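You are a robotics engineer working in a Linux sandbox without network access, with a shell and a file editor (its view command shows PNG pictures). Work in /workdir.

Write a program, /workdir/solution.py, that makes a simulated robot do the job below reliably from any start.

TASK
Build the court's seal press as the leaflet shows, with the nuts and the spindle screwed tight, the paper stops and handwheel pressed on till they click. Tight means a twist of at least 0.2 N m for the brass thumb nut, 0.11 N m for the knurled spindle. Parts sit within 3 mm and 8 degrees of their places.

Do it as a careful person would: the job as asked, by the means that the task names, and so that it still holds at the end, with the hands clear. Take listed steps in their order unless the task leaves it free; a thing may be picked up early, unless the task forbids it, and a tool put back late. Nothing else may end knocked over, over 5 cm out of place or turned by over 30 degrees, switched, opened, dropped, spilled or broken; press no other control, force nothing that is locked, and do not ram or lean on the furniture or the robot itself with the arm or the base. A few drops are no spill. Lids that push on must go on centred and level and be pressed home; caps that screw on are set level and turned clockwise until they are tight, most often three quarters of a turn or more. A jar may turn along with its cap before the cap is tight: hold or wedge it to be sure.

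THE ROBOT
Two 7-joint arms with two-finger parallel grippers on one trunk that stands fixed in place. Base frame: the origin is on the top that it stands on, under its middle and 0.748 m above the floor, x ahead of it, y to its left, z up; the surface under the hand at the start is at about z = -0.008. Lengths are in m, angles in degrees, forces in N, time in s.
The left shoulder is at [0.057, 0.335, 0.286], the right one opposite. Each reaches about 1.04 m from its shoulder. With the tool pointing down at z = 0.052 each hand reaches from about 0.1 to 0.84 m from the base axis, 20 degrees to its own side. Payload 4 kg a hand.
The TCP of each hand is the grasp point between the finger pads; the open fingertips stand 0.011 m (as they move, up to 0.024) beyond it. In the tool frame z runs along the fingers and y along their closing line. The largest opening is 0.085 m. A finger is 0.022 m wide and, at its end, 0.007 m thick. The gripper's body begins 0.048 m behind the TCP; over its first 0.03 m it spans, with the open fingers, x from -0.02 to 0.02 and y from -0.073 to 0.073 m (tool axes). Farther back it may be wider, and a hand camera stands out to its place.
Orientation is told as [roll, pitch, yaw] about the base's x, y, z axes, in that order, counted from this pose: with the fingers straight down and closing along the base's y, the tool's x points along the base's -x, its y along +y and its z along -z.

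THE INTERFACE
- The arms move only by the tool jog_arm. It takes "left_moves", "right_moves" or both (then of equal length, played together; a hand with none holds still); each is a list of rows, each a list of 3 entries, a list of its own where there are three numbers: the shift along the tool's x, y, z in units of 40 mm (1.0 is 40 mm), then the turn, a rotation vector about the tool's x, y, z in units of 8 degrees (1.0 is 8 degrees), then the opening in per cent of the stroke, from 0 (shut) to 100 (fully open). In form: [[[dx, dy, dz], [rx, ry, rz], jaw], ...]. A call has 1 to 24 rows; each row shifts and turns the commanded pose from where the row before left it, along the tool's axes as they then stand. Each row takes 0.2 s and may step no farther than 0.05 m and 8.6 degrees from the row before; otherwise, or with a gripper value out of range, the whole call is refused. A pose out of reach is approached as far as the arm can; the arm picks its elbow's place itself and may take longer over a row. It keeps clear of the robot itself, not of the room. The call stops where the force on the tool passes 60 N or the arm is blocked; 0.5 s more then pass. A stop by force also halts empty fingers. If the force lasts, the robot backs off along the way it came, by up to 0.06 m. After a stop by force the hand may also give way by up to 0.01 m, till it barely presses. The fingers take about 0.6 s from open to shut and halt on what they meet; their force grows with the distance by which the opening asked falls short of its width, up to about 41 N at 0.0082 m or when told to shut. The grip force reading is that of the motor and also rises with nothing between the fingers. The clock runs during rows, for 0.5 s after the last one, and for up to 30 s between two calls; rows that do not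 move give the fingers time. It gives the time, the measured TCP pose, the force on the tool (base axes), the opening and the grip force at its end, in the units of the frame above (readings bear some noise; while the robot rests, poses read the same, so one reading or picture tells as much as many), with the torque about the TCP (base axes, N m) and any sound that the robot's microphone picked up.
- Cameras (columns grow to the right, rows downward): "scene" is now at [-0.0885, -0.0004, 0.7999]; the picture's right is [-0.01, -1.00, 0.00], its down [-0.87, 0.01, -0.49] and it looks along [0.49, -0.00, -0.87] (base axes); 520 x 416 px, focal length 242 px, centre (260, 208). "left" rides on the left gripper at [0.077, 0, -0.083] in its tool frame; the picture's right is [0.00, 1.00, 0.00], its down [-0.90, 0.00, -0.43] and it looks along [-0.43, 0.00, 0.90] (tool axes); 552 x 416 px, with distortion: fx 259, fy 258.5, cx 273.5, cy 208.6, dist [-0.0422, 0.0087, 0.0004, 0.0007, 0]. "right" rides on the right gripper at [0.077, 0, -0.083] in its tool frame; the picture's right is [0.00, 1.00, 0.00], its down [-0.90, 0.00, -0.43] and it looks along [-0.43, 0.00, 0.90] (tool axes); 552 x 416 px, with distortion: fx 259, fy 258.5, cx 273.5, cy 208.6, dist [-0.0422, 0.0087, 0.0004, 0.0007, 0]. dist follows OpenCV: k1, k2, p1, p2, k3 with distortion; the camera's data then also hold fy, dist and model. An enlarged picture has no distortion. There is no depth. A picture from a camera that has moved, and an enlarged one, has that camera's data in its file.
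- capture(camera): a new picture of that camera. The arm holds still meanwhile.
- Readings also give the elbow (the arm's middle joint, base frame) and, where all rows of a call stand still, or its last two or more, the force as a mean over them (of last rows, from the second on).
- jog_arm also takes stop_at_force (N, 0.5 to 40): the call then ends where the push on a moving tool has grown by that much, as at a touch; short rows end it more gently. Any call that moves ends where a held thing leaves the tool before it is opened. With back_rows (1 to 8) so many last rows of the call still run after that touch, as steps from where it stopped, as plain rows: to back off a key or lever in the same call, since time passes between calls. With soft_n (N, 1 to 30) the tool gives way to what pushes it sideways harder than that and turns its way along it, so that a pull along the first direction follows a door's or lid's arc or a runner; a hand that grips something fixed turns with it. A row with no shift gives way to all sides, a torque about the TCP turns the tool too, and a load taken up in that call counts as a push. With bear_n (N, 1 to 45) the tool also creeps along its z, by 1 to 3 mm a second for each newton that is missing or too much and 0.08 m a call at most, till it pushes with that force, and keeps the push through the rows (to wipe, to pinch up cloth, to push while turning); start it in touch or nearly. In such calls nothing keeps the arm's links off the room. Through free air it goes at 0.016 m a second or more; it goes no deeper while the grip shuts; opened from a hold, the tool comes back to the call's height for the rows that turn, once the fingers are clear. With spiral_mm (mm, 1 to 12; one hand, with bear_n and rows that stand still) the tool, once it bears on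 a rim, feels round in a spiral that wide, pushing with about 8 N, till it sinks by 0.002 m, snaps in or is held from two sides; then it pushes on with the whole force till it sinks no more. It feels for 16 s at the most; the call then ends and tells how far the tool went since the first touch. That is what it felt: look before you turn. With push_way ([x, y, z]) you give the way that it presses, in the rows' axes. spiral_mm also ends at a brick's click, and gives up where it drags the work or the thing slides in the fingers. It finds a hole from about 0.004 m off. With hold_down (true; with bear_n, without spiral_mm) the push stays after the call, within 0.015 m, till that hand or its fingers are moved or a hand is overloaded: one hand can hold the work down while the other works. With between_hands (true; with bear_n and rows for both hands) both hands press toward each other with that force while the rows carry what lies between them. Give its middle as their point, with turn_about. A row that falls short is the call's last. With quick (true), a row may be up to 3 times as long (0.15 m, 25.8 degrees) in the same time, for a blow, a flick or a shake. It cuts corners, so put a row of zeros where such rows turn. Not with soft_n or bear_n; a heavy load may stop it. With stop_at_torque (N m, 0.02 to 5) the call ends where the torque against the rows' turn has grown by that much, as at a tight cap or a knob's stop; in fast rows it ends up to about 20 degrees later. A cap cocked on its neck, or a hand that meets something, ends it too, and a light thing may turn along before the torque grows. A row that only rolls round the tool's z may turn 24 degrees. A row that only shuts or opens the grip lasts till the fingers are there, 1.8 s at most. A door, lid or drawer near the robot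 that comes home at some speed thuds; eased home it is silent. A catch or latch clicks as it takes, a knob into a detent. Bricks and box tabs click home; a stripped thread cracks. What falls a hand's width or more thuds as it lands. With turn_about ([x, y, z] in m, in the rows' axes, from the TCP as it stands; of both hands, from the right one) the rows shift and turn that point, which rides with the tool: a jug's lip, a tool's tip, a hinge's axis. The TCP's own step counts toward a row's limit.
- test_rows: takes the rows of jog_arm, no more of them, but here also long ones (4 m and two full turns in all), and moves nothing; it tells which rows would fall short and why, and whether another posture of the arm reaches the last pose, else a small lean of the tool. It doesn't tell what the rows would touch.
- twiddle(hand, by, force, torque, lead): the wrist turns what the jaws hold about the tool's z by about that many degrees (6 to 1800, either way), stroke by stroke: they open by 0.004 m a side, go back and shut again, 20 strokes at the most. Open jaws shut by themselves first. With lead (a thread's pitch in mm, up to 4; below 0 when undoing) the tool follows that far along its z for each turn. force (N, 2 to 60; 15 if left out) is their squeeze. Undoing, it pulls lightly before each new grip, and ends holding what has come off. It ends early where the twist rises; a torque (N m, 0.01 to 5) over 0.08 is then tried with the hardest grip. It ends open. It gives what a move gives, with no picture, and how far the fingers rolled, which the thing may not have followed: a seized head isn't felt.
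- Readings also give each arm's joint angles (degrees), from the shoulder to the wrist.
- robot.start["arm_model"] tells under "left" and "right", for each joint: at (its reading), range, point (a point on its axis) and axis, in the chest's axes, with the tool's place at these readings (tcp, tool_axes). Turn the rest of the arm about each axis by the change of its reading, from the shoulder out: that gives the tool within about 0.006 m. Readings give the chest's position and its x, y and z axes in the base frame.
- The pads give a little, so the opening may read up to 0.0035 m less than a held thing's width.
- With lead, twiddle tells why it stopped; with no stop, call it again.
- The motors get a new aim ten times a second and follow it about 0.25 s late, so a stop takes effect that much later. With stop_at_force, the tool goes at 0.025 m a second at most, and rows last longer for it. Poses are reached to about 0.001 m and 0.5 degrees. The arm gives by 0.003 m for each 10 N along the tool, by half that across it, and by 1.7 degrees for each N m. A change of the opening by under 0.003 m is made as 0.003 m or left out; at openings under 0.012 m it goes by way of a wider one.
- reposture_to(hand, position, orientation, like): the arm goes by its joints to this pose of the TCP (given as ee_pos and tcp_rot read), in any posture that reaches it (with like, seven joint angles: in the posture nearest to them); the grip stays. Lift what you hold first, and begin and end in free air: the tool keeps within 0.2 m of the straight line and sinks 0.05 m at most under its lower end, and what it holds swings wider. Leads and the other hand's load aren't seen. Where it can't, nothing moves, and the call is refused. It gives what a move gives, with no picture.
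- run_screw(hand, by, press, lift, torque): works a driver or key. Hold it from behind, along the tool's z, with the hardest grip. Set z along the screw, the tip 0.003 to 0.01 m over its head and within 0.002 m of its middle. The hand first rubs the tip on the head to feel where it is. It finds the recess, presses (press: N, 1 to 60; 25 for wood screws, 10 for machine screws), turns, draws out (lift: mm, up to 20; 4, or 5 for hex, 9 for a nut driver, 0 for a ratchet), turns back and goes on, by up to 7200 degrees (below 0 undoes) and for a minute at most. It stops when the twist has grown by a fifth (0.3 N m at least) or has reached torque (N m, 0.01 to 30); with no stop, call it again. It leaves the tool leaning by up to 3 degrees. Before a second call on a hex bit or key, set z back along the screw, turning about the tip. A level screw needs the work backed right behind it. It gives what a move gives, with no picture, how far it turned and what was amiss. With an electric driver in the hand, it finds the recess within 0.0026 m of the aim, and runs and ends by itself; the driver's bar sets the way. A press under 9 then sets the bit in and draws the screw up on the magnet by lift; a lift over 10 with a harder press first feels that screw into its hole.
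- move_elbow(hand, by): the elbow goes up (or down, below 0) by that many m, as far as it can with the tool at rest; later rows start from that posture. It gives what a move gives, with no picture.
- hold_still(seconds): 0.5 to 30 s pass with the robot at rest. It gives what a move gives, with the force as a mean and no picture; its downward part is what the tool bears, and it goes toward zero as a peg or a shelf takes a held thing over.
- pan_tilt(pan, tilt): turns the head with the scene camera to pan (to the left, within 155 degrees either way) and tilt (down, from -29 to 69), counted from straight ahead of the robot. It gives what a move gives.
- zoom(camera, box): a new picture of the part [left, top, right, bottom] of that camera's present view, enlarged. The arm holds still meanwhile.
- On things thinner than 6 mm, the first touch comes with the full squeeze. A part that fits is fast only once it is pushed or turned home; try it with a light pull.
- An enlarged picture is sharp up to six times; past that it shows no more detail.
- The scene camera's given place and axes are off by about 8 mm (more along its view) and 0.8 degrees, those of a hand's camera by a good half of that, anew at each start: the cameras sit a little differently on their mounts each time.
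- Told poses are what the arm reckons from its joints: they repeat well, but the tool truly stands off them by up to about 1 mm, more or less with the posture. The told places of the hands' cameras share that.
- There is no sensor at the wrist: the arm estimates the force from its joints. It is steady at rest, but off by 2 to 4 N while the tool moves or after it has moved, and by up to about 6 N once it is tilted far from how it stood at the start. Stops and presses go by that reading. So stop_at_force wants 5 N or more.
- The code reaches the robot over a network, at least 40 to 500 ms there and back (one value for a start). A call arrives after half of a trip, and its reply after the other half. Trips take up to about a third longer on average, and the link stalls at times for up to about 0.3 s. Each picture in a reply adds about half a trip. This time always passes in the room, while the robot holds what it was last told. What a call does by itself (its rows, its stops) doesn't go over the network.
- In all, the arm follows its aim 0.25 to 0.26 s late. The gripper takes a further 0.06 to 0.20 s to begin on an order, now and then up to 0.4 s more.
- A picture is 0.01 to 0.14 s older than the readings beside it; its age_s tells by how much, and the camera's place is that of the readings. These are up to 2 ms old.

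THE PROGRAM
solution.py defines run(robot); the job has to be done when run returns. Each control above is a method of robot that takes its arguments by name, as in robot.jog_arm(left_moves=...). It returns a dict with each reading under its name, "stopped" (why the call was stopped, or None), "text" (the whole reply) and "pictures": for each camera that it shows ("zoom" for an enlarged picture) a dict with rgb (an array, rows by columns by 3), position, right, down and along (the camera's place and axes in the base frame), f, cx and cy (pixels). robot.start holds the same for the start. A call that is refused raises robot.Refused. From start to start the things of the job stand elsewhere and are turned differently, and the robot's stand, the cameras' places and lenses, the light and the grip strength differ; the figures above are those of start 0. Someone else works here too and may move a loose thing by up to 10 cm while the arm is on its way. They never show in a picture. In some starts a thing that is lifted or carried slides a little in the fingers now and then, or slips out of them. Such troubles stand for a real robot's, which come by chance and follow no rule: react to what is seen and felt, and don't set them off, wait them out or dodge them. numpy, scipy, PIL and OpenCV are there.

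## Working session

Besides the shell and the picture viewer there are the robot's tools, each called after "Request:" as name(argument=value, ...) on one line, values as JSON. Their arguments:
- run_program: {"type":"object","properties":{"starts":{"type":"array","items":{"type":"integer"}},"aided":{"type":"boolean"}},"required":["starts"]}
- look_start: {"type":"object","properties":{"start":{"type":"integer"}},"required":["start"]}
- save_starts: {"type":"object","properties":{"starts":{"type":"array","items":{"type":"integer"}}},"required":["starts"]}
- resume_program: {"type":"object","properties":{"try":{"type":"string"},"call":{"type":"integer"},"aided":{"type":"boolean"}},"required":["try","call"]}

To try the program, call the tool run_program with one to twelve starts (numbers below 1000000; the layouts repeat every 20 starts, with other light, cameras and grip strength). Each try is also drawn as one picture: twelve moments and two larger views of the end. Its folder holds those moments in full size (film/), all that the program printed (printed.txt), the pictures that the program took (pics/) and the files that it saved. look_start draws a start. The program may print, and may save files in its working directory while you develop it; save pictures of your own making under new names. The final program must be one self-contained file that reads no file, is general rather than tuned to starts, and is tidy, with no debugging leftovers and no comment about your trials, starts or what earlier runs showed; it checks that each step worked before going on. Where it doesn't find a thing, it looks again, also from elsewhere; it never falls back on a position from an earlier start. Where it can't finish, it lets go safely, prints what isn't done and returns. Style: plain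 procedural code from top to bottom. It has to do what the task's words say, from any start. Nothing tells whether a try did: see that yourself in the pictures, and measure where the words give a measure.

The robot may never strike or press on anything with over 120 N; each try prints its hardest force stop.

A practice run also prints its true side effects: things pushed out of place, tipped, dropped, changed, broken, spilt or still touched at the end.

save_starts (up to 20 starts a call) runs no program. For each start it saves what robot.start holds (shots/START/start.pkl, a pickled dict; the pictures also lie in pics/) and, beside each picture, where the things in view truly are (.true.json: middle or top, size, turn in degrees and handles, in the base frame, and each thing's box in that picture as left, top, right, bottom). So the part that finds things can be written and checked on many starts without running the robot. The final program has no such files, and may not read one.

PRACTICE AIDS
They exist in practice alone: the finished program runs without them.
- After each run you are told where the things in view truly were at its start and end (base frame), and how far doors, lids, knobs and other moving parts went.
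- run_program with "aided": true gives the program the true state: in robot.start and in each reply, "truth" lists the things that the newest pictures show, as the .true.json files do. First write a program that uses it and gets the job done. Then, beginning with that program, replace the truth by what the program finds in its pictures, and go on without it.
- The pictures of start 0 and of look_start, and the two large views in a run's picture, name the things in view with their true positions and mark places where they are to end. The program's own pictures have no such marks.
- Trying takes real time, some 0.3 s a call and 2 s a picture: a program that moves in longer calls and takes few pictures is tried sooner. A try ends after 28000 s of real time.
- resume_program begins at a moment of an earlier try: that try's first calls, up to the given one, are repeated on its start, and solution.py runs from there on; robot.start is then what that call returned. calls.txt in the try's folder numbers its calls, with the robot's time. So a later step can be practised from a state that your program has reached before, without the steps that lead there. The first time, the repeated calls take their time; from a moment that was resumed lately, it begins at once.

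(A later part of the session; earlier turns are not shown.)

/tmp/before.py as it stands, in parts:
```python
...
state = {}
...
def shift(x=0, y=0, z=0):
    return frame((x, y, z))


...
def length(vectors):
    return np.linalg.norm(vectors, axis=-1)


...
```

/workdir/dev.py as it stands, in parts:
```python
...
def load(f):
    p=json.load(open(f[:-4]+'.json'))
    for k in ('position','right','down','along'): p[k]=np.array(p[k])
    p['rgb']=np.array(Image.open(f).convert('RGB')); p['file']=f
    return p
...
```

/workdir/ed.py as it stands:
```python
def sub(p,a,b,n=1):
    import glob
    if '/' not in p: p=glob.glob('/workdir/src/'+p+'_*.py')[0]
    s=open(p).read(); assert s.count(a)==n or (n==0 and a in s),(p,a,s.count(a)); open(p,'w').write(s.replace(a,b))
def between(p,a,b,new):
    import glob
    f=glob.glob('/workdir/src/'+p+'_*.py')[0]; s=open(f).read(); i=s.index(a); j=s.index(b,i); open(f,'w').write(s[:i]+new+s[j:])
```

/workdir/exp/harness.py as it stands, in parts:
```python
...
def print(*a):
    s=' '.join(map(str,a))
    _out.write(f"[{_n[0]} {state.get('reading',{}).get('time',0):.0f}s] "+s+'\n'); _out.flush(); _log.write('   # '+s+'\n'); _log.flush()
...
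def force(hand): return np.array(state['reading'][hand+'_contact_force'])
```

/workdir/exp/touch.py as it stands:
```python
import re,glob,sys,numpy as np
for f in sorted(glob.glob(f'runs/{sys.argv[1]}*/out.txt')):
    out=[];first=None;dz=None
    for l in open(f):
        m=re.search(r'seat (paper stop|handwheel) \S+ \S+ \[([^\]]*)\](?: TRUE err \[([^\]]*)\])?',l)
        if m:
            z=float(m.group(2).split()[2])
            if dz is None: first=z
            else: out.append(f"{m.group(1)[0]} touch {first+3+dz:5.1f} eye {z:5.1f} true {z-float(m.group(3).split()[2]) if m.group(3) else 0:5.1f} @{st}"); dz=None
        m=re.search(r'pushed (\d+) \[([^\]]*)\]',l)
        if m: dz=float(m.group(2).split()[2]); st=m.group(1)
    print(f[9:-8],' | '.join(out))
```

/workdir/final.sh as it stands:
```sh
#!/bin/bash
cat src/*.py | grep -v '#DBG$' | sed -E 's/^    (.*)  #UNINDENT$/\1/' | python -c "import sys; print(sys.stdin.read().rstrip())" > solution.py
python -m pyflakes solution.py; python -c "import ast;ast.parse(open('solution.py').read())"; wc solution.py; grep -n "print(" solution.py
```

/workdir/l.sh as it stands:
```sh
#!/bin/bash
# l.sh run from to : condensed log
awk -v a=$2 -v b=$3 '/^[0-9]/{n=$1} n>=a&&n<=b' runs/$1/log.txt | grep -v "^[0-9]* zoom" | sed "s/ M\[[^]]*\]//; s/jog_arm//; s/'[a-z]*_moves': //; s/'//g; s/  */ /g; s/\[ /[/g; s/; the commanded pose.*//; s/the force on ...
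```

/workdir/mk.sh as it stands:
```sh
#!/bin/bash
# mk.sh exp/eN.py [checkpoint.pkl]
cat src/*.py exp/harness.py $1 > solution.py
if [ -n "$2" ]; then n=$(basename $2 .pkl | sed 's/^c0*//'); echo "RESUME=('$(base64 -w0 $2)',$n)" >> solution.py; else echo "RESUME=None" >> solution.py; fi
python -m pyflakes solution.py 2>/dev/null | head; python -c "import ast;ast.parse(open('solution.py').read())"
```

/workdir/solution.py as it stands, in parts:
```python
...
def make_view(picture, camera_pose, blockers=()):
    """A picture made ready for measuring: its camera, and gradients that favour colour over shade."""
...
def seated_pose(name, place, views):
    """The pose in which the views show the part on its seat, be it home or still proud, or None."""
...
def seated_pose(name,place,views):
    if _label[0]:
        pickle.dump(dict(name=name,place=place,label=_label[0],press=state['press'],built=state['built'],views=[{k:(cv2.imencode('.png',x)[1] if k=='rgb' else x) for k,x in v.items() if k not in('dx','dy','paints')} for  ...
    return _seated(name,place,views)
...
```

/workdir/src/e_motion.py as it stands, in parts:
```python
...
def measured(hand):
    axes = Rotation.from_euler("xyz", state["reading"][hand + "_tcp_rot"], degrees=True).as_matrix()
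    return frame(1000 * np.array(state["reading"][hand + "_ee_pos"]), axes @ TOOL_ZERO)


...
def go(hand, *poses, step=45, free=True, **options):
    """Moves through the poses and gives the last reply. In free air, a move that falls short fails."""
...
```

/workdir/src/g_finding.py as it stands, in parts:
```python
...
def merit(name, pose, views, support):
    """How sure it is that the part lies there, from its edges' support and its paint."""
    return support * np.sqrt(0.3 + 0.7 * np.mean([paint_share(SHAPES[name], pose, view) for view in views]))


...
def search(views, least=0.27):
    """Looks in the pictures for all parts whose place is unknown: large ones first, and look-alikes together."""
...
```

```bash
cd /workdir; cat > exp/seatprobe.py <<'EOF'
import re,glob,collections,numpy as np
d=collections.defaultdict(list)
for f in glob.glob('runs/026_*/out.txt'):
    L=open(f).read().splitlines()
    for l,nx in zip(L,L[1:]+['']):
        m=re.search(r'\] seat ([a-z ]+) ([\d.]+) ([\d.]+) \[(.*?)\]',l)
        if m:
            p=re.search(r'PROBE (\w+)',nx)
            lab=p[1] if p else 'own'
            d[m[1],lab].append([float(m[2]),float(m[3])]+[float(x) for x in m[4].split()])
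            if p and ((lab=='empty')!=nx.endswith('None')): print('WRONG',f[5:17],l,nx)
    for l in L:
        if 'PROBE failed' in l or 'Trying' in l or 'Giving' in l: print(f[5:17],l[:110])
np.set_printoptions(precision=2,suppress=True,linewidth=200)
for k,v in sorted(d.items()):
    v=np.array(v)
    print(f'{k[0]:13s}{k[1]:6s}',len(v),'sup',np.percentile(v[:,0],[0,50,100]),'merit',np.percentile(v[:,1],[0,50,100]),'dz',np.percentile(v[:,4],[0,50,100]),'dxy',np.hypot(v[:,2],v[:,3]).max().round(1),'rot',np.linalg.norm(v[:,5:],axis=1).max().round(1))
EOF
python exp/seatprobe.py
```

```text
026_start114 [597 1098s] Trying the thumb nut again: the thumb nut cannot be turned upright.
026_start114 [835 1994s] Trying the handwheel again: the handwheel does not click home.
026_start105 [563 985s] Trying the thumb nut again: stopped in row 5 (right hand): the held thing left the tool; the comman
026_start105 [641 1280s] Trying the thumb nut again: stopped in row 6 (left hand): the held thing left the tool; the comman
026_start115 [227 444s] Trying the seal die again: stopped in row 5 (left hand): the held thing left the tool; the commande
026_start119 [71 138s] Trying the paper stop again: stopped in row 5 (left hand): the held thing left the tool; the command
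026_start119 [158 309s] Trying the paper stop again: the paper stop has moved.
026_start119 [179 342s] Trying the paper stop again: stopped in row 8 (right hand): the held thing left the tool; the comma
026_start119 [372 645s] Trying the black pillar again: stopped in row 5 (right hand): the held thing left the tool; the com
026_start112 [140 277s] Trying the paper stop again: the left hand finds no clear way.
026_start112 [141 283s] Trying the paper stop again: stopped in row 9 (right hand): the held thing left the tool; the comma
026_start112 [505 953s] Trying the brass pillar again: stopped in row 11 (right hand): the held thing left the tool; the co
026_start112 [519 976s] Trying the brass pillar again: the brass pillar is not where it was seen.
026_start112 [531 995s] Trying the brass pillar again: the brass pillar is not where it was seen.
026_start112 [542 1012s] Trying the brass pillar again: the brass pillar is not where it was seen.
026_start112 [553 1031s] Trying the brass pillar again: the brass pillar is not where it was seen.
026_start112 [820 1846s] Trying the spindle again: stopped in row 7 (left hand): the held thing left the tool; the commande
026_start113 [385 699s] Trying the brass pillar again: stopped in row 6 (left hand): the held thing left the tool; the comm
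026_start116 [249 457s] Trying the seal die again: the seal die has moved.
WRONG 026_start118 [187 335s] seat counter die 0.42 0.23 [ 0.59  1.07 -2.95 -1.58 -0.29  0.  ] TRUE err [  67.6 -130.6   12.7] tilt 0 [187 335s] PROBE empty counter die right
WRONG 026_start118 [223 385s] seat seal die 0.36 0.21 [ 0.25  0.39 -2.25  0.88  0.51 -0.  ] TRUE err [ 24.1 195.3  25.7] tilt 0 [223 385s] PROBE empty seal die right
026_start118 [101 184s] Trying the paper stop again: the paper stop is not on its seat.
026_start118 [451 774s] Trying the brass pillar again: stopped in row 8 (left hand): the held thing left the tool; the comm
026_start106 [339 644s] Trying the black pillar again: the left arm cannot follow its way.
black pillar empty  20 sup [0.01 0.06 0.13] merit [0.01 0.03 0.08] dz [-1.12  0.93  1.99] dxy 1.8 rot 1.5
black pillar full   20 sup [0.64 0.71 0.8 ] merit [0.51 0.6  0.69] dz [-0.69  0.57  2.28] dxy 1.9 rot 0.3
black pillar own    21 sup [0.71 0.83 0.87] merit [0.55 0.65 0.71] dz [-0.05  0.65  1.66] dxy 0.9 rot 0.3
brass pillar empty  20 sup [0.02 0.06 0.12] merit [0.01 0.03 0.06] dz [-1.72 -1.17  0.44] dxy 1.9 rot 1.8
brass pillar full   20 sup [0.57 0.75 0.84] merit [0.5  0.61 0.67] dz [-0.67  0.77  2.17] dxy 2.2 rot 0.4
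brass pillar own    21 sup [0.07 0.81 0.87] merit [0.04 0.67 0.73] dz [-0.65  0.64  1.33] dxy 0.8 rot 0.4
bridge       empty  10 sup [0.12 0.23 0.26] merit [0.06 0.13 0.14] dz [-1.48  1.19  2.75] dxy 1.3 rot 3.0
bridge       full   10 sup [0.65 0.69 0.72] merit [0.37 0.45 0.53] dz [-0.12  0.32  1.12] dxy 1.1 rot 1.1
bridge       own    10 sup [0.68 0.73 0.75] merit [0.52 0.55 0.58] dz [0.39 0.97 1.43] dxy 0.9 rot 1.3
counter die  empty  10 sup [0.39 0.42 0.48] merit [0.21 0.23 0.27] dz [-5.05 -4.04 -2.95] dxy 1.6 rot 2.6
counter die  full   10 sup [0.61 0.71 0.79] merit [0.45 0.56 0.66] dz [-0.42  0.44  1.81] dxy 1.3 rot 0.8
counter die  own    10 sup [0.62 0.68 0.73] merit [0.58 0.63 0.67] dz [-0.37 -0.04  0.52] dxy 0.5 rot 0.9
guide bar    empty  10 sup [0.12 0.14 0.18] merit [0.08 0.09 0.12] dz [-1.73 -0.72  0.53] dxy 1.0 rot 1.1
guide bar    full   10 sup [0.69 0.74 0.79] merit [0.61 0.66 0.7 ] dz [-0.4   0.49  1.99] dxy 1.8 rot 1.8
guide bar    own    10 sup [0.64 0.72 0.75] merit [0.58 0.66 0.69] dz [-0.9  -0.24  0.81] dxy 1.0 rot 0.6
handwheel    empty  10 sup [0.08 0.09 0.17] merit [0.05 0.06 0.1 ] dz [-4.77  2.02  4.67] dxy 1.6 rot 1.3
handwheel    full   10 sup [0.49 0.51 0.54] merit [0.33 0.4  0.47] dz [-0.68 -0.23  0.22] dxy 1.9 rot 1.6
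handwheel    own    23 sup [0.47 0.51 0.53] merit [0.34 0.38 0.44] dz [-0.58  0.59  1.66] dxy 0.9 rot 2.0
paper stop   empty  20 sup [0.03 0.07 0.11] merit [0.02 0.04 0.06] dz [-0.45  3.    5.19] dxy 1.8 rot 1.0
paper stop   full   20 sup [0.51 0.58 0.62] merit [0.37 0.46 0.55] dz [-1.22  0.46  1.77] dxy 2.2 rot 0.7
paper stop   own    42 sup [0.57 0.64 0.72] merit [0.32 0.49 0.63] dz [-1.    1.56  6.13] dxy 1.1 rot 1.4
seal die     empty  10 sup [0.26 0.31 0.36] merit [0.14 0.17 0.21] dz [-3.88 -2.62 -0.91] dxy 1.0 rot 1.9
seal die     full   10 sup [0.67 0.69 0.77] merit [0.44 0.6  0.66] dz [0.15 0.61 2.25] dxy 1.8 rot 0.3
seal die     own    10 sup [0.65 0.7  0.73] merit [0.49 0.56 0.6 ] dz [-0.96  0.05  0.56] dxy 1.3 rot 0.5
spindle      empty  10 sup [0.16 0.19 0.22] merit [0.1  0.12 0.13] dz [0.42 2.22 4.76] dxy 1.1 rot 1.9
spindle      full   10 sup [0.6  0.64 0.65] merit [0.53 0.54 0.58] dz [-1.52 -0.82  0.07] dxy 1.2 rot 0.9
spindle      own    40 sup [0.55 0.64 0.7 ] merit [0.43 0.53 0.58] dz [-0.9   4.71 10.67] dxy 1.4 rot 0.9
thumb nut    empty  20 sup [0.07 0.11 0.15] merit [0.04 0.06 0.08] dz [-3.8  -1.83  2.45] dxy 2.0 rot 0.9
thumb nut    full   20 sup [0.45 0.5  0.56] merit [0.32 0.38 0.44] dz [-1.32  0.15  1.26] dxy 0.9 rot 1.5
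thumb nut    own    83 sup [0.11 0.56 0.62] merit [0.06 0.45 0.55] dz [-0.54  4.15  9.65] dxy 1.9 rot 1.4
```

```bash
cd /workdir && tail -22 runs/026_start114/out.txt | cut -c1-170; echo; cat > exp/pushstats.py <<'EOF'
import re,glob,numpy as np
for f in sorted(glob.glob('runs/026_*/out.txt')):
    s=''
    for l in open(f):
        if 'CHECKPOINT' in l: name=l.split('CHECKPOINT')[1].strip(); s+=' | '+name[:4] if name in('paper stop','handwheel') else ''
        if 'slid' in l and name in('paper stop','handwheel'): s+=' slid '+l.split('slid')[1].split()[0]
        m=re.search(r'pushed (\d+) \[(.*?)\] \[(.*?)\] (\w+)',l)
        if m: s+=f' {m[1]}:{float(m[2].split()[2]):.1f}{m[4][0]}'
    print(f[9:17],s)
EOF
python exp/pushstats.py
```

```text
[826 1979s] short right [-0.3 -0.2 30.9  0.1  0.1 -0.1] stopped in row 11 (right hand): the force on the tool changed by as much as was asked; the commanded pose now lies
[826 1979s] pushed 20 [-0.34 -0.16 -4.09] [-1.1 -0.9  0.6] False
[828 1983s] short right [ 0.6  0.2 30.8  0.1  0.1 -0.1] stopped in row 14 (right hand): the force on the tool changed by as much as was asked; the commanded pose now lies
[828 1983s] pushed 32 [ 0.56  0.24 -4.19] [-2.  -1.3  1.2] False
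[830 1988s] short right [ 0.1  0.  30.9  0.1  0.1 -0.1] stopped in row 17 (right hand): the force on the tool changed by as much as was asked; the commanded pose now lies
[830 1988s] pushed 40 [ 0.06  0.04 -4.09] [-0.8 -2.5  3.1] False
[832 1991s] short right [ 0.1 -0.3 30.8  0.  -0.1  0.2] stopped in row 8 (right hand): the force on the tool changed by as much as was asked; the commanded pose now lies 
[832 1991s] pushed 40 [ 0.06 -0.26 -4.19] [-1.8 -2.1  1.5] False
[835 1994s] seat handwheel 0.53 0.37 [-0.33  0.37  0.99  0.01 -0.76  0.  ] TRUE err [-0.1 -0.   0.3] tilt 0
[835 1994s] Trying the handwheel again: the handwheel does not click home.
[840 2007s] seat handwheel 0.53 0.41 [-0.27 -0.15  0.51  0.68 -0.19 -0.  ] TRUE err [ 0.  -0.6 -0.2] tilt 0
[841 2007s] seat handwheel 0.5 0.44 [-0.21  0.61  1.5   1.21 -0.16 -0.  ] TRUE err [0.1 0.1 0.8] tilt 0
[846 2017s] short left [-0.5 -0.1 30.6 -0.1  0.1 -0.1] stopped in row 11 (left hand): the force on the tool changed by as much as was asked; the commanded pose now lies o
[846 2017s] pushed 20 [-0.47 -0.07 -4.44] [0.6 1.8 1.8] False
[848 2022s] short left [ 0.1 -0.4 30.4 -0.2 -0.1 -0.1] stopped in row 15 (left hand): the force on the tool changed by as much as was asked; the commanded pose now lies o
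[848 2022s] pushed 32 [ 0.13 -0.37 -4.64] [-1.   1.6  2.6] False
[850 2026s] short left [ 0.2 -0.2 29.5  0.1 -0.1  0.2] stopped in row 18 (left hand): the force on the tool changed by as much as was asked; the commanded pose now lies o
[850 2026s] pushed 40 [ 0.23 -0.17 -5.54] [-0.5  0.8  3. ] True
[853 2030s] seat handwheel 0.49 0.44 [-0.18  0.07  0.59  1.39 -0.36  0.  ] TRUE err [0.1 0.6 0.9] tilt 0
[857 2036s] seat handwheel 0.54 0.4 [-0.22 -0.29  0.08  0.22 -0.89  0.  ] TRUE err [0.1 0.3 0.4] tilt 0
[857 2036s] PROBE full handwheel left
[858 2041s] The seal press is built.

start105  | pape slid 5.98 slid -0.92 20:-6.1T | pape slid 3.78 slid -1.01 20:-2.6T | hand slid 1.27 20:-4.3F 32:-4.0F 40:-5.4T
start106  | pape slid 6.92 slid -1.58 20:-2.6T | pape slid 7.54 slid -1.26 20:-2.2T | hand slid 1.2 20:-4.6F 32:-4.8F 40:-5.8T
start112  | pape slid 3.03 20:-8.2T | pape slid 6.56 slid 2.66 20:-8.1T | hand slid 0.95 20:-4.8F 32:-4.8F 40:-5.6T
start113  | pape slid 3.51 slid -1.19 20:-3.5T | pape slid 3.22 20:-6.9T | hand slid 1.2 20:-4.9F 32:-5.8T
start114  | pape slid 3.35 20:-7.4T | pape slid 2.63 20:-6.7T | hand slid 0.27 20:-4.1F 32:-4.2F 40:-4.1F 40:-4.2F 20:-4.4F 32:-4.6F 40:-5.5T
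start115  | pape slid 6.93 slid 2.34 20:-5.9T | pape slid 3.05 20:-8.4T | hand slid 5.88 slid -0.21 20:-4.6F 32:-5.4T
start116  | pape slid 6.99 slid -1.3 20:-5.4T | pape slid 3.41 20:-7.7T | hand slid 4.92 slid 0.81 20:-4.8F 32:-5.9T
start117  | pape slid 6.48 slid -2.02 20:-5.7T | pape slid 6.42 slid -1.58 20:-4.6T | hand slid 0.98 20:-5.3T
start118  | pape slid 5.49 slid 2.19 20:-8.9T | pape slid 6.36 slid -1.24 20:-5.3T | hand slid 0.28 20:-5.1F 32:-6.1T
start119  | pape slid 3.96 slid 0.95 20:-5.4T | pape slid 7.0 slid -1.49 20:-3.4T | hand slid 1.08 20:-4.0F 32:-5.2T
```

```bash
cd /workdir && awk -F'[][ ]' '$2>=490 && $2<=600' runs/026_start112/out.txt | cut -c1-190; echo; awk -F'[][ ]' '$2>=115 && $2<=160' runs/026_start112/out.txt | cut -c1-190
```

```text
[492 921s] survey 0.64 [-0.13  0.14  0.12 -0.    0.01  0.  ]
[496 932s] inspect right brass pillar 0.6 lean 89.8 moved [ 0.76  0.34 -0.25] settle [ 0.    0.   -0.19] TRUE err [-1.2  0.8  0.1] tilt 90
[496 932s] grasp {'cost': 1.6305431536509756, 'hand': 'right', 'route': 'pass on', 'width': 19.8, 'wide': 31.8} [-0.92 -0.    0.38 -9.    0.   23.08] tilt 22
[500 942s] last look 0.68 [-0.45 -0.62  0.02 -0.    0.    0.02]
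[504 947s] hold 0.77 [ 0.16  0.07 -0.14  0.01 -0.28  0.02] o 18.2 TRUE err [-0.8 -0.1 -0.2] tilt 90
[504 947s] passing at [   0.      0.87   -0.5   380.   -180.    130.  ] [-0.   -0.79 -0.61] 0.61
[505 953s] short right [-12.2 -65.1 -17.9 -23.7 -23.   58.1] stopped in row 11 (right hand): the held thing left the tool; the commanded pose is now the measured one
[505 953s] Trying the brass pillar again: stopped in row 11 (right hand): the held thing left the tool; the commanded pose is now the measured one.
[513 958s] survey 0.64 [ 0.03 -0.01 -0.04  0.   -0.03  0.  ]
[519 976s] inspect right brass pillar 0.17 lean 73.9 moved [ 9.97 13.22  2.45] settle [ 0.    0.   -0.46] TRUE err [ 251.5 -286.2  -70.2] tilt 0
[519 976s] Trying the brass pillar again: the brass pillar is not where it was seen.
[527 984s] survey 0.64 [-0.03 -0.01  0.06 -0.    0.    0.  ]
[531 995s] inspect left brass pillar 0.17 lean 90.5 moved [ 7.65  1.52 -8.7 ] settle [0. 0. 0.] TRUE err [ 74.3 272.8 -67.5] tilt 0
[531 995s] Trying the brass pillar again: the brass pillar is not where it was seen.
[538 1000s] survey 0.64 [ 0.03  0.02 -0.07  0.    0.    0.  ]
[542 1012s] inspect left brass pillar 0.07 lean 87.4 moved [ 2.42 -2.16  0.56] settle [ 0.    0.   -2.01] TRUE err [-93.1 263.7 -64.7] tilt 0
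[542 1012s] Trying the brass pillar again: the brass pillar is not where it was seen.
[549 1016s] survey 0.64 [-0.01 -0.01  0.03 -0.    0.01  0.  ]
[553 1031s] inspect right brass pillar 0.16 lean 84.0 moved [ 9.39  1.7  -3.17] settle [ 0.    0.   -0.41] TRUE err [  1.3 282.2 -61.9] tilt 0
[553 1031s] Trying the brass pillar again: the brass pillar is not where it was seen.
[560 1037s] survey 0.64 [ 0.02  0.   -0.05  0.01 -0.    0.  ]
[576 1052s] stuck right
[580 1064s] unwind right [-0.3  0.   3.8 -0.2  0.2  0. ] [-6.4, 10.9, 2.1, 76.5, -0.1, 92.8, 38.4]
[584 1072s] inspect right brass pillar 0.55 lean 90.0 moved [-0.99 -0.38 -0.13] settle [ 0.    0.   -0.13] TRUE err [-1.1  0.2  0.2] tilt 90
[584 1072s] grasp {'cost': 4.227421984028955, 'hand': 'right', 'route': 'set down', 'width': 23.8, 'wide': 35.8} [ 0.    1.    0.    0.    0.   18.26] tilt 30
[584 1072s] stuck right
[588 1089s] unwind right [-0.2 -0.4  4.5 -0.1  0.   0. ] [-9.8, 11.0, -2.1, 76.3, 0.5, 92.7, 37.7]
[591 1094s] last look 0.56 [-0.23 -0.53  0.03  0.    0.   -0.15]
[595 1099s] hold 0.63 [-0.02  0.11  0.56 -0.   -0.   -0.  ] o 23.900000000000002 TRUE err [-0.6  0.4 -0.4] tilt 90
[595 1099s] set down [  0.    -0.    -1.   409.17  77.17  35.13] lean 90

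[121 235s] survey 0.71 [ 0.29  0.23  0.09 -0.01  0.    0.07]
[126 247s] inspect right paper stop 0.66 lean 90.4 moved [-0.26  1.75  1.13] settle [0.   0.   1.01] TRUE err [-0.5  0.4  1.1] tilt 90
[126 247s] grasp {'cost': 2.4795914579214386, 'hand': 'right', 'route': 'pass on', 'width': 6.0, 'wide': 18.0} [-0.61  0.    0.79 -3.52 -0.   34.43] tilt 52
[129 254s] last look 0.65 [ 0.91 -0.66 -0.06 -0.   -0.   -0.11]
[133 259s] hold 0.58 [ 0.42  0.08  0.4  -0.02  1.65 -0.01] o 6.1000000000000005 TRUE err [1.  0.3 0.1] tilt 90
[133 259s] passing at [ -0.24   0.91  -0.34 380.   180.   130.  ] [ 0.25 -0.93 -0.27] 0.75
[136 269s] hold 0.57 [0.56 0.32 0.23 0.01 6.5  0.  ] o 6.1000000000000005 TRUE err [ 0.1 -0.4 -0.6] tilt 73
[136 269s] stuck left
[140 277s] unwind left [-0.2 -0.1  3.8 -0.1  0.  -0. ] [-7.6, 10.9, 0.9, 76.5, -0.3, 92.6, 38.5]
[140 277s] Trying the paper stop again: the left hand finds no clear way.
[140 277s] set down [ -0.09   0.48  -0.87 404.45  12.03  47.36] lean 180
[141 283s] short right [ 0.6 -0.4 -0.2  0.   0.2  0.1] stopped in row 9 (right hand): the held thing left the tool; the commanded pose is now the measured one
[141 283s] Trying the paper stop again: stopped in row 9 (right hand): the held thing left the tool; the commanded pose is now the measured one.
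[150 289s] survey 0.71 [-0.03 -0.    0.03 -0.01 -0.   -0.  ]
[154 302s] inspect left paper stop 0.53 lean 89.5 moved [0.91 0.32 0.28] settle [0.   0.   0.28] TRUE err [0.2 0.8 0.3] tilt 90
[154 302s] grasp {'cost': 4.665678918590369, 'hand': 'left', 'route': 'set down', 'width': 13.0, 'wide': 25.0} [ 1.   0.  -0.   0.   0.  19.1] tilt 0
[158 312s] last look 0.61 [-0.01 -0.07 -0.   -0.    0.01 -0.05]
```

```bash
cd /workdir && ./l.sh 026_start106 330 346 | cut -c1-330; grep -E "^(826|828|830|832) " runs/026_start114/log.txt | cut -c1-600; PYTHONPATH=$PYTHONPATH:. python -W ignore exp/touch.py 026 | tail -20
```

```text
330 t=607.9 {4} | l [291.2 -19.7 173.1] [0.0 0.0 128.8] F[-0.6 -0.9 0.6] o=18.4 sw=7 q=[47 24 -13 103 6 53 -11] e=[181 208 670]
 # press left 0.77 [-0.12 -0.02 0.26 -0. 0. -0.12]
 # hold 0.61 [0.06 -0.03 -0.42 0.04 -0.44 0. ] o 18.4 TRUE err [-0.4 -0.1 -0.8] tilt 179
333 t=610.9 {5} | l [291.4 -19.5 161.7] [0.3 0.5 128.8] F[-0.9 -1.1 0.0] o=18.4 sw=7 q=[47 25 -12 105 7 51 -11] e=[184 205 668]
334 t=613.2 {24 stop_at_force: 9} | l [291.6 -19.3 145.4] [0.3 0.5 128.8] F[-1.6 0.5 -1.0] o=18.4 sw=7 q=[47 26 -12 106 7 48 -12] e=[190 197 663] >> row8: FORCE
 # slid 76.99 [-1.6 0.5 -1. ] False
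335 t=637.8 {10 bear_n: 12 spiral_mm: 3} | l [289.8 -18.9 68. ] [-0.2 1.8 129.2] F[12.7 -5.9 -0.4] o=18.4 sw=6 q=[50 34 -9 112 10 33 -16] e=[214 154 636] >> the left tool went since the first touch: [-0.0018 0.0007 0.0]
336 t=638.7 {1 stop_at_force: 9} | l [289.7 -18.9 67.9] [-0.2 2.0 129.2] F[12.2 -4.8 5.3] o=18.4 sw=6 q=[50 34 -9 112 10 33 -16] e=[214 154 636]
 # slid -0.49 [12.2 -4.8 5.3] False
337 t=639.5 {1} | l [289.7 -18.9 67.9] [-0.2 1.9 129.2] F[12.8 -5.9 1.1] o=18.4 sw=6 q=[50 34 -9 112 10 33 -16] e=[214 154 636]
338 t=641.1 {1} | l [290.1 -19.2 67.8] [-0.2 1.9 129.2] F[-1.3 -2.6 -0.6] o=27.2 sw=6 q=[50 34 -9 112 10 33 -16] e=[214 154 636]
339 t=644.0 {11} | l [284.1 -18.1 191.5] [0.4 -0.8 128.2] F[-1.2 -1.6 -1.8] o=27.2 sw=7 q=[47 23 -13 102 6 57 -11] e=[174 216 674]
340 t=647.7 {15} | l [448.6 385.5 400.6] [-0.1 -0.3 150.3] F[-1.0 -1.3 -1.7] o=27.2 sw=-3 q=[0 11 11 77 -2 92 40] e=[139 335 699]
341 t=652.1 {15} | r [292. -20.4 161.4] [0.1 0.2 -140.1] F[0.0 0.2 0.6] o=85.3 sw=6 q=[43 22 -13 110 6 49 -20] e=[176 -228 677]
343 t=656.0 {14} | r [292.3 -20.5 162.5] [0.2 0.1 -60.1] F[1.1 0.6 1.3] o=85.3 sw=15 q=[28 25 -33 110 17 51 50] e=[215 -254 670]
 # seat black pillar 0.72 0.64 [-0.58 -0.27 0.28 -0.06 -0.08 -0. ] TRUE err [0.1 -0.3 -0.2] tilt 180
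 # seat black pillar 0.71 0.63 [-0.87 0.11 1.66 -0.18 -0.19 -0. ] TRUE err [-0.1 0.1 1.2] tilt 180
346 t=658.5 {5} | r [292.3 -20.5 162.5] [0.2 0.1 -60.1] F[1.3 0.7 1.4] o=85.3 sw=15 q=[28 25 -33 110 17 51 50] e=[215 -254 670]
826 t=1978.8 jog_arm {'right_moves': 24, 'stop_at_force': 20} | r [325.4  10.6 155.5] [-0.1, 0.0, -128.2] F[-1.1, -0.9, 0.6] M[0.04, -0.03, 0.0] o=0.0 g=36.9 sw=3 q=[49, 27, -4, 102, 2, 51, -2] e=[188, -192, 662] >> stopped in row 11 (right hand): the force on the tool changed by as much as was asked; the commanded pose now lies on the row's line, as far along as the tool got
828 t=1983.0 jog_arm {'right_moves': 24, 'stop_at_force': 32} | r [326.3  11.  155.4] [-0.1, 0.0, -128.2] F[-2.0, -1.3, 1.2] M[0.01, -0.18, -0.06] o=0.0 g=36.8 sw=3 q=[49, 27, -4, 102, 2, 51, -2] e=[189, -192, 662] >> stopped in row 14 (right hand): the force on the tool changed by as much as was asked; the commanded pose now lies on the row's line, as far along as the tool got
830 t=1988.0 jog_arm {'right_moves': 24, 'stop_at_force': 40} | r [325.8  10.8 155.5] [-0.1, 0.0, -128.2] F[-0.8, -2.5, 3.1] M[0.2, -0.02, -0.04] o=0.0 g=36.9 sw=3 q=[48, 27, -5, 102, 3, 51, -2] e=[189, -192, 662] >> stopped in row 17 (right hand): the force on the tool changed by as much as was asked; the commanded pose now lies on the row's line, as far along as the tool got
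832 t=1991.0 jog_arm {'right_moves': 10, 'stop_at_force': 40} | r [325.8  10.5 155.4] [0.1, 0.1, -127.9] F[-1.8, -2.1, 1.5] M[0.11, -0.11, -0.02] o=0.0 g=37.0 sw=3 q=[48, 27, -5, 102, 3, 51, -3] e=[189, -193, 662] >> stopped in row 8 (right hand): the force on the tool changed by as much as was asked; the commanded pose now lies on the row's line, as far along as the tool got
start105 p touch   0.2 eye   1.8 true   0.1 @20 | p touch   0.0 eye  -1.0 true   0.1 @20 | h touch  -1.5 eye  -0.6 true  -1.0 @40
start106 p touch   0.5 eye  -0.7 true   0.8 @20 | p touch   0.5 eye  -0.5 true   0.9 @20 | h touch  -1.3 eye  -0.1 true  -0.3 @40
start112 p touch  -0.3 eye   0.4 true   0.5 @20 | p touch  -0.3 eye  -0.7 true   0.5 @20 | h touch  -1.7 eye  -0.4 true  -0.7 @40
start113 p touch   0.8 eye   1.1 true   1.2 @20 | p touch  -0.4 eye  -0.8 true   0.2 @20 | h touch  -1.7 eye  -0.2 true  -1.0 @32
start114 p touch  -0.0 eye  -0.5 true   0.5 @20 | p touch   0.2 eye  -0.8 true   0.6 @20 | h touch  -0.2 eye   1.0 true   0.7 @40 | h touch  -1.0 eye   0.6 true  -0.3 @40
start115 p touch   0.7 eye  -0.7 true   0.5 @20 | p touch   0.2 eye   1.7 true   0.7 @20 | h touch  -0.7 eye  -0.0 true  -0.8 @32
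start116 p touch   0.2 eye   1.9 true  -0.5 @20 | p touch   0.6 eye   1.7 true   2.3 @20 | h touch  -1.4 eye  -0.1 true  -1.8 @32
start117 p touch  -0.3 eye   1.6 true   0.5 @20 | p touch  -0.0 eye   0.5 true   0.8 @20 | h touch  -1.4 eye  -0.0 true  -0.5 @20
start118 p touch  -1.0 eye   0.6 true  -0.5 @20 | p touch  -0.1 eye  -0.4 true   0.4 @20 | h touch  -1.6 eye   0.5 true  -1.9 @32
start119 p touch  -0.2 eye  -0.0 true   0.9 @20 | p touch   0.2 eye   0.2 true   1.1 @20 | h touch  -1.7 eye  -0.4 true  -1.3 @32
```

```bash
cd /workdir && cat > /tmp/e.py <<'EOF'
import sys; sys.path.insert(0,'/workdir')
from ed import sub, between
sub('j','''    in_place = length(error[:2]) < 2.5 and length(error[3:]) < 6 and -3.5 < error[2] < proud + 4
    return pose if in_place and support > 0.33 else None
''','''    in_place = length(error[:2]) < 3 and length(error[3:]) < 6 and -4 < error[2] < proud + 5
    # A die's empty seat has much the same outline as the die itself, so there the colour has to tell.
    sure = support > 0.33 and merit(name, pose, views, support) > (0.34 if name in DIES else 0.2)
    return pose if in_place and sure else None
''')
sub('j','''PUSH_FITS = (''','''DIES = ("counter die", "seal die")
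PUSH_FITS = (''')
between('j','''    for push, step in''','''        proud = height_of''','''    idle = upward_force(hand)
    go(hand, shift(z=-35) @ tool, step=1.5, free=False, stop_at_force=15)
    for push in (20, 32, 41, 47, 51, 53):
        go(hand, shift(z=GIVE * (upward_force(hand) - idle - push)) @ state[hand]["aim"], step=1.5, free=False)
        print("pushed", push, (measured(hand) - tool)[:3, 3], force(hand), state["clicked"])  #DBG
''')
sub('j','harder each time, until','harder and harder, until')
sub('e','''def hand_solids(hand):''','''def upward_force(hand):
    return state["reading"][hand + "_contact_force"][2]


def hand_solids(hand):''')
sub('e','''TOOL_ZERO = np.diag([-1.0, 1.0, -1.0])
''','''TOOL_ZERO = np.diag([-1.0, 1.0, -1.0])
# How far the arm gives along the tool for each newton.
GIVE = 0.3
''')
EOF
python /tmp/e.py; sed -n '/^def press_home/,/^def screw_home/p' src/j_building.py; ls runs/026_start114/c0*.pkl | tail -2;  ls runs/026_start114/c0*.pkl | head -2; ./mk.sh exp/none.py $(ls runs/026_start114/c0*.pkl | tail -1); grep CHECKPOINT runs/026_start114/out.txt | tail -1; N=$(grep CHECKPOINT runs/026_start114/out.txt | tail -1 | cut -c2-4); sed -n "$((N-1)),$((N+1))p" runs/026_start114/calls.txt
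```

```text
def press_home(hand, name, place):
    """Pushes on a seated part with the shut fingertips, harder and harder, until it has clicked and is down."""
    pose = on_seat(hand, name, place)
    set_jaws(hand, 0)
    tool = reach_over(hand, name, pose, -3, 0)
    approach(hand, shift(z=40) @ tool, tool)
    idle = upward_force(hand)
    go(hand, shift(z=-35) @ tool, step=1.5, free=False, stop_at_force=15)
    for push in (20, 32, 41, 47, 51, 53):
        go(hand, shift(z=GIVE * (upward_force(hand) - idle - push)) @ state[hand]["aim"], step=1.5, free=False)
        print("pushed", push, (measured(hand) - tool)[:3, 3], force(hand), state["clicked"])  #DBG
        proud = height_of(measured(hand)) - tip_reach(0) - max(map(top_of, SHAPES[name])) - place[2]
        if state["clicked"] and proud < 1.8:
            break
    withdraw(hand)
    set_jaws(hand, STROKE)
    on_seat(hand, name, place)
    if proud > 2.5 or not state["clicked"]:
        raise Failed(f"the {name} does not click home")


def screw_home(hand, name, place):
runs/026_start114/c0717.pkl
runs/026_start114/c0789.pkl
runs/026_start114/c0042.pkl
runs/026_start114/c0127.pkl
[789 1918s] CHECKPOINT handwheel
788 1918.1 s jog_arm
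789 1918.3 s zoom
790 1920.9 s jog_arm
```

Request:
resume_program(try="026_start114", call=789, aided=true)

```text
start 114: the program ran to its end; ended at 1985 s after 40 calls; force stops 0; side effects: none; picture: runs/027_start114/film.png
truly, at the start (base frame, m): red counter die middle [0.238, 0.11, 0.008], turned 100.0 degrees; brass seal die middle [0.327, -0.16, 0.024], turned -39.0 degrees; steel guide bar middle [0.408, 0.211, 0.014], turned -83.0 degrees; green bridge middle [0.454, -0.166, 0.017], turned -83.0 degrees; long black pillar middle [0.175, 0.323, 0.02], turned -48.0 degrees; short brass pillar middle [0.304, 0.163, 0.014], turned 85.0 degrees; long black pillar middle [0.458, -0.27, 0.02], turned -58.0 degrees; short brass pillar middle [0.382, -0.224, 0.014], turned 88.0 degrees; brass thumb nut middle [0.377, 0.327, 0.009], turned 80.0 degrees; white paper stop middle [0.301, 0.353, -0.002], turned 62.0 degrees; brass thumb nut middle [0.342, -0.26, 0.009], turned 57.0 degrees; white paper stop middle [0.41, -0.317, 0.006], turned -128.0 degrees; knurled spindle middle [0.419, 0.105, 0.015], turned 167.0 degrees; black handwheel middle [0.444, -0.045, 0.009], turned -105.0 degrees; seal press leaflet middle [0.579, 0.041, 0.124], turned -83.0 degrees; seal press base middle [0.327, 0.01, 0.055], turned -83.0 degrees
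truly, at the end (base frame, m): red counter die middle [0.326, 0.01, 0.024], turned 122.0 degrees; brass seal die middle [0.328, 0.009, 0.052], turned -33.0 degrees; steel guide bar middle [0.327, 0.01, 0.058], turned -83.0 degrees; green bridge middle [0.326, 0.01, 0.093], turned -83.0 degrees; short brass pillar middle [0.32, 0.062, 0.074], turned 137.0 degrees; long black pillar middle [0.333, -0.041, 0.036], turned -21.0 degrees; short brass pillar middle [0.333, -0.041, 0.074], turned 125.0 degrees; brass thumb nut middle [0.333, -0.041, 0.105], turned 135.0 degrees; white paper stop middle [0.356, 0.04, 0.022], turned -55.0 degrees; brass thumb nut middle [0.32, 0.062, 0.105], turned 50.0 degrees; white paper stop middle [0.362, -0.012, 0.022], turned -145.0 degrees; knurled spindle middle [0.326, 0.01, 0.101], turned -77.0 degrees; black handwheel middle [0.326, 0.01, 0.123], turned -82.0 degrees
```

```bash
cd /workdir; tail -14 runs/027_start114/out.txt | cut -c1-170; ./l.sh 027_start114 812 835 | cut -c1-200; cat runs/027_start114/printed.txt
```

```text
[800 1934s] grasp {'cost': 0.5103824518202125, 'hand': 'right', 'route': 'ready', 'width': 53.4, 'wide': 65.4} [-0.    0.   -1.   -0.    0.   16.42] tilt 0
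[803 1944s] last look 0.45 [-0.52 -0.44 -0.01  0.01 -0.02  0.  ]
[807 1949s] hold 0.5 [ 0.23  0.08 -0.84  0.07  1.72 -0.  ] o 54.1 TRUE err [-0.7  0.6  0.1] tilt 0
[810 1955s] press right 0.75 [ 0.24 -0.1  -0.22  0.    0.   -0.02]
[811 1955s] hold 0.47 [ 0.13  0.06 -0.01 -0.01  0.42 -0.  ] o 54.1 TRUE err [-0.3  0.1  0.4] tilt 2
[813 1960s] slid 1.28 [-0.3 -1.3  1.9] False
[817 1964s] seat handwheel 0.51 0.39 [-0.46  0.11  1.18  0.51 -1.08  0.  ] TRUE err [-0.   0.7  0.4] tilt 0
[821 1971s] short right [ 0.3  0.2 30.8 -0.1  0.1  0. ] stopped in row 8 (right hand): the force on the tool changed by as much as was asked; the commanded pose now lies 
[822 1973s] pushed 20 [ 0.19  0.17 -4.25] [-4.7 -2.5 10.7] False
[823 1974s] pushed 32 [ 0.19  0.27 -4.45] [-6.8 -5.5 22.8] False
[824 1976s] pushed 41 [ 0.19  0.27 -4.55] [-8.7 -8.1 32.8] False
[825 1977s] pushed 47 [ 0.19  0.27 -5.75] [ -8.2 -10.   39.3] True
[828 1981s] seat handwheel 0.54 0.38 [-0.45  0.41  0.06  0.34 -0.82 -0.  ] TRUE err [-0.   1.   0.3] tilt 0
[829 1985s] The seal press is built.
812 t=1958.5 {5} | r [326.7 10.4 149.6] [0.3 -1.9 -128.1] F[0.2 0.0 0.4] o=54.1 sw=3 q=[49 28 -4 101 3 53 -2] e=[194 -183 657]
813 t=1959.9 {4 stop_at_force: 9} | r [326.4 10.8 140.1] [-0.1 -2.2 -128.1] F[-0.3 -1.3 1.9] o=54.1 sw=3 q=[49 29 -4 101 2 52 -2] e=[199 -179 653]
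 # slid 1.28 [-0.3 -1.3 1.9] False
814 t=1960.8 {1} | r [326.4 10.8 140.1] [-0.1 -2.2 -128.1] F[-0.4 -1.2 1.7] o=54.1 sw=3 q=[49 29 -4 101 2 52 -2] e=[200 -179 653]
815 t=1961.8 {1} | r [326.5 10.8 140.2] [-0.1 -2.2 -128.1] F[0.1 -1.1 2.3] o=61.6 sw=3 q=[49 29 -4 101 2 52 -2] e=[200 -179 653]
816 t=1963.5 {5} | r [326.3 10.5 181.9] [0.3 -1.8 -128.1] F[-0.1 -0.5 -0.7] o=61.6 sw=3 q=[49 26 -4 98 3 58 -2] e=[183 -197 665]
 # seat handwheel 0.51 0.39 [-0.46 0.11 1.18 0.51 -1.08 0. ] TRUE err [-0. 0.7 0.4] tilt 0
818 t=1965.6 {1} | r [326.3 10.5 181.6] [0.3 -1.8 -128.1] F[-0.2 -0.5 -0.5] o=0.0 sw=3 q=[49 26 -4 98 3 58 -2] e=[184 -197 665]
819 t=1967.2 {5} | r [326.2 10.9 199.9] [0.0 -0.1 -128.1] F[-0.7 -0.7 0.4] o=0.0 sw=3 q=[48 23 -5 98 2 59 -2] e=[174 -210 673]
820 t=1968.9 {5} | r [326.2 10.7 159. ] [0.0 -0.1 -128.1] F[-0.1 -1.3 -0.9] o=0.0 sw=3 q=[48 26 -5 102 3 52 -2] e=[188 -194 663]
821 t=1971.3 {24 stop_at_force: 15} | r [326.1 10.8 155.5] [0.0 -0.1 -128.1] F[-3.1 -0.4 1.4] o=0.0 sw=3 q=[48 27 -5 102 3 51 -2] e=[190 -192 662] >> row8: FORCE
822 t=1972.7 {4} | r [326. 10.8 155.4] [0.0 0.0 -128.1] F[-4.7 -2.5 10.7] o=0.0 sw=3 q=[48 27 -5 102 3 51 -2] e=[189 -192 662]
 # pushed 20 [0.19 0.17 -4.25] [-4.7 -2.5 10.7] False
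823 t=1974.4 {5} | r [326. 10.9 155.2] [0.0 0.0 -128.1] F[-6.8 -5.5 22.8] o=0.0 sw=3 q=[48 27 -5 102 3 51 -3] e=[189 -192 662]
 # pushed 32 [0.19 0.27 -4.45] [-6.8 -5.5 22.8] False
824 t=1975.8 {4} | r [326. 10.9 155.1] [0.0 0.1 -128.1] F[-8.7 -8.1 32.8] o=0.0 sw=3 q=[48 27 -5 102 3 51 -3] e=[189 -192 662]
 # pushed 41 [0.19 0.27 -4.55] [-8.7 -8.1 32.8] False
825 t=1977.1 {3} | r [326. 10.9 153.9] [0.0 0.1 -128.1] F[-8.2 -10.0 39.3] o=0.0 sw=3 q=[48 27 -5 102 3 51 -3] e=[190 -192 662] >> heard: snap
 # pushed 47 [0.19 0.27 -5.75] [-8.2 -10. 39.3] True
826 t=1979.1 {7} | r [325.9 10.5 200.5] [0.0 -0.1 -128.1] F[-1.2 -1.4 -0.7] o=0.0 sw=3 q=[48 23 -5 98 2 59 -2] e=[175 -211 673]
827 t=1980.6 {1} | r [325.8 10.5 200.2] [0.0 -0.1 -128.1] F[-1.2 -1.5 -0.8] o=84.9 sw=3 q=[48 23 -5 98 2 59 -2] e=[175 -211 673]
 # seat handwheel 0.54 0.38 [-0.45 0.41 0.06 0.34 -0.82 -0. ] TRUE err [-0. 1. 0.3] tilt 0
829 t=1984.8 {15} | r [449.2 -386.1 398.9] [-0.2 0.1 -149.8] F[-1.6 -0.4 -1.0] o=84.9 sw=-4 q=[4 11 16 78 -3 92 42] e=[140 -330 699]
 # The seal press is built.
```

```bash
cd /workdir && python - <<'EOF'
from ed import sub
sub('e','''# How far the arm gives along the tool for each newton.
GIVE = 0.3''','''# About how far the arm gives along the tool for each newton.
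GIVE = 0.4''')
EOF
./final.sh 2>/dev/null; awk 'length>120' solution.py | wc -l; grep -c "DBG\|sketch\|truth\|checkpoint" solution.py
cat > exp/seateval.py <<'EOF'
import glob,pickle,collections
from solution import *
n=collections.Counter()
for f in sorted(glob.glob('runs/026_*/s0*.pkl')):
    d=pickle.load(open(f,'rb')); state['press']=d['press']; vs=[]
    for v in d['views']:
        w=make_view({'rgb':cv2.imdecode(v['rgb'],1),'f':v['f'],'cx':v['centre'][0]+.5,'cy':v['centre'][1]+.5},v['pose'],v['blockers']); w.update(tool=v['tool'],mat=v['mat']); vs.append(w)
    r=seated_pose(d['name'],d['place'],vs) is not None
    n[d['label'],r]+=1
    if r!=(d['label']=='full'): print('WRONG',f,d['name'])
print(n)
EOF
PYTHONPATH=$PYTHONPATH:. python -W ignore exp/seateval.py; cp -r src bak/src_028; cp solution.py bak/solution_028.py
```

```text
 1841 11404 88434 solution.py
1817:            print(f"Trying the {name} again: {trouble}.")
1827:            print(f"While standing clear: {trouble}.")
1838:        print(f"Giving up: {trouble}.")
1841:    print("Not fitted: " + ", ".join(name for name, _, _ in to_do) + "." if to_do else "The seal press is built.")
0
0
Counter({('empty', False): 140, ('full', True): 140})
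```

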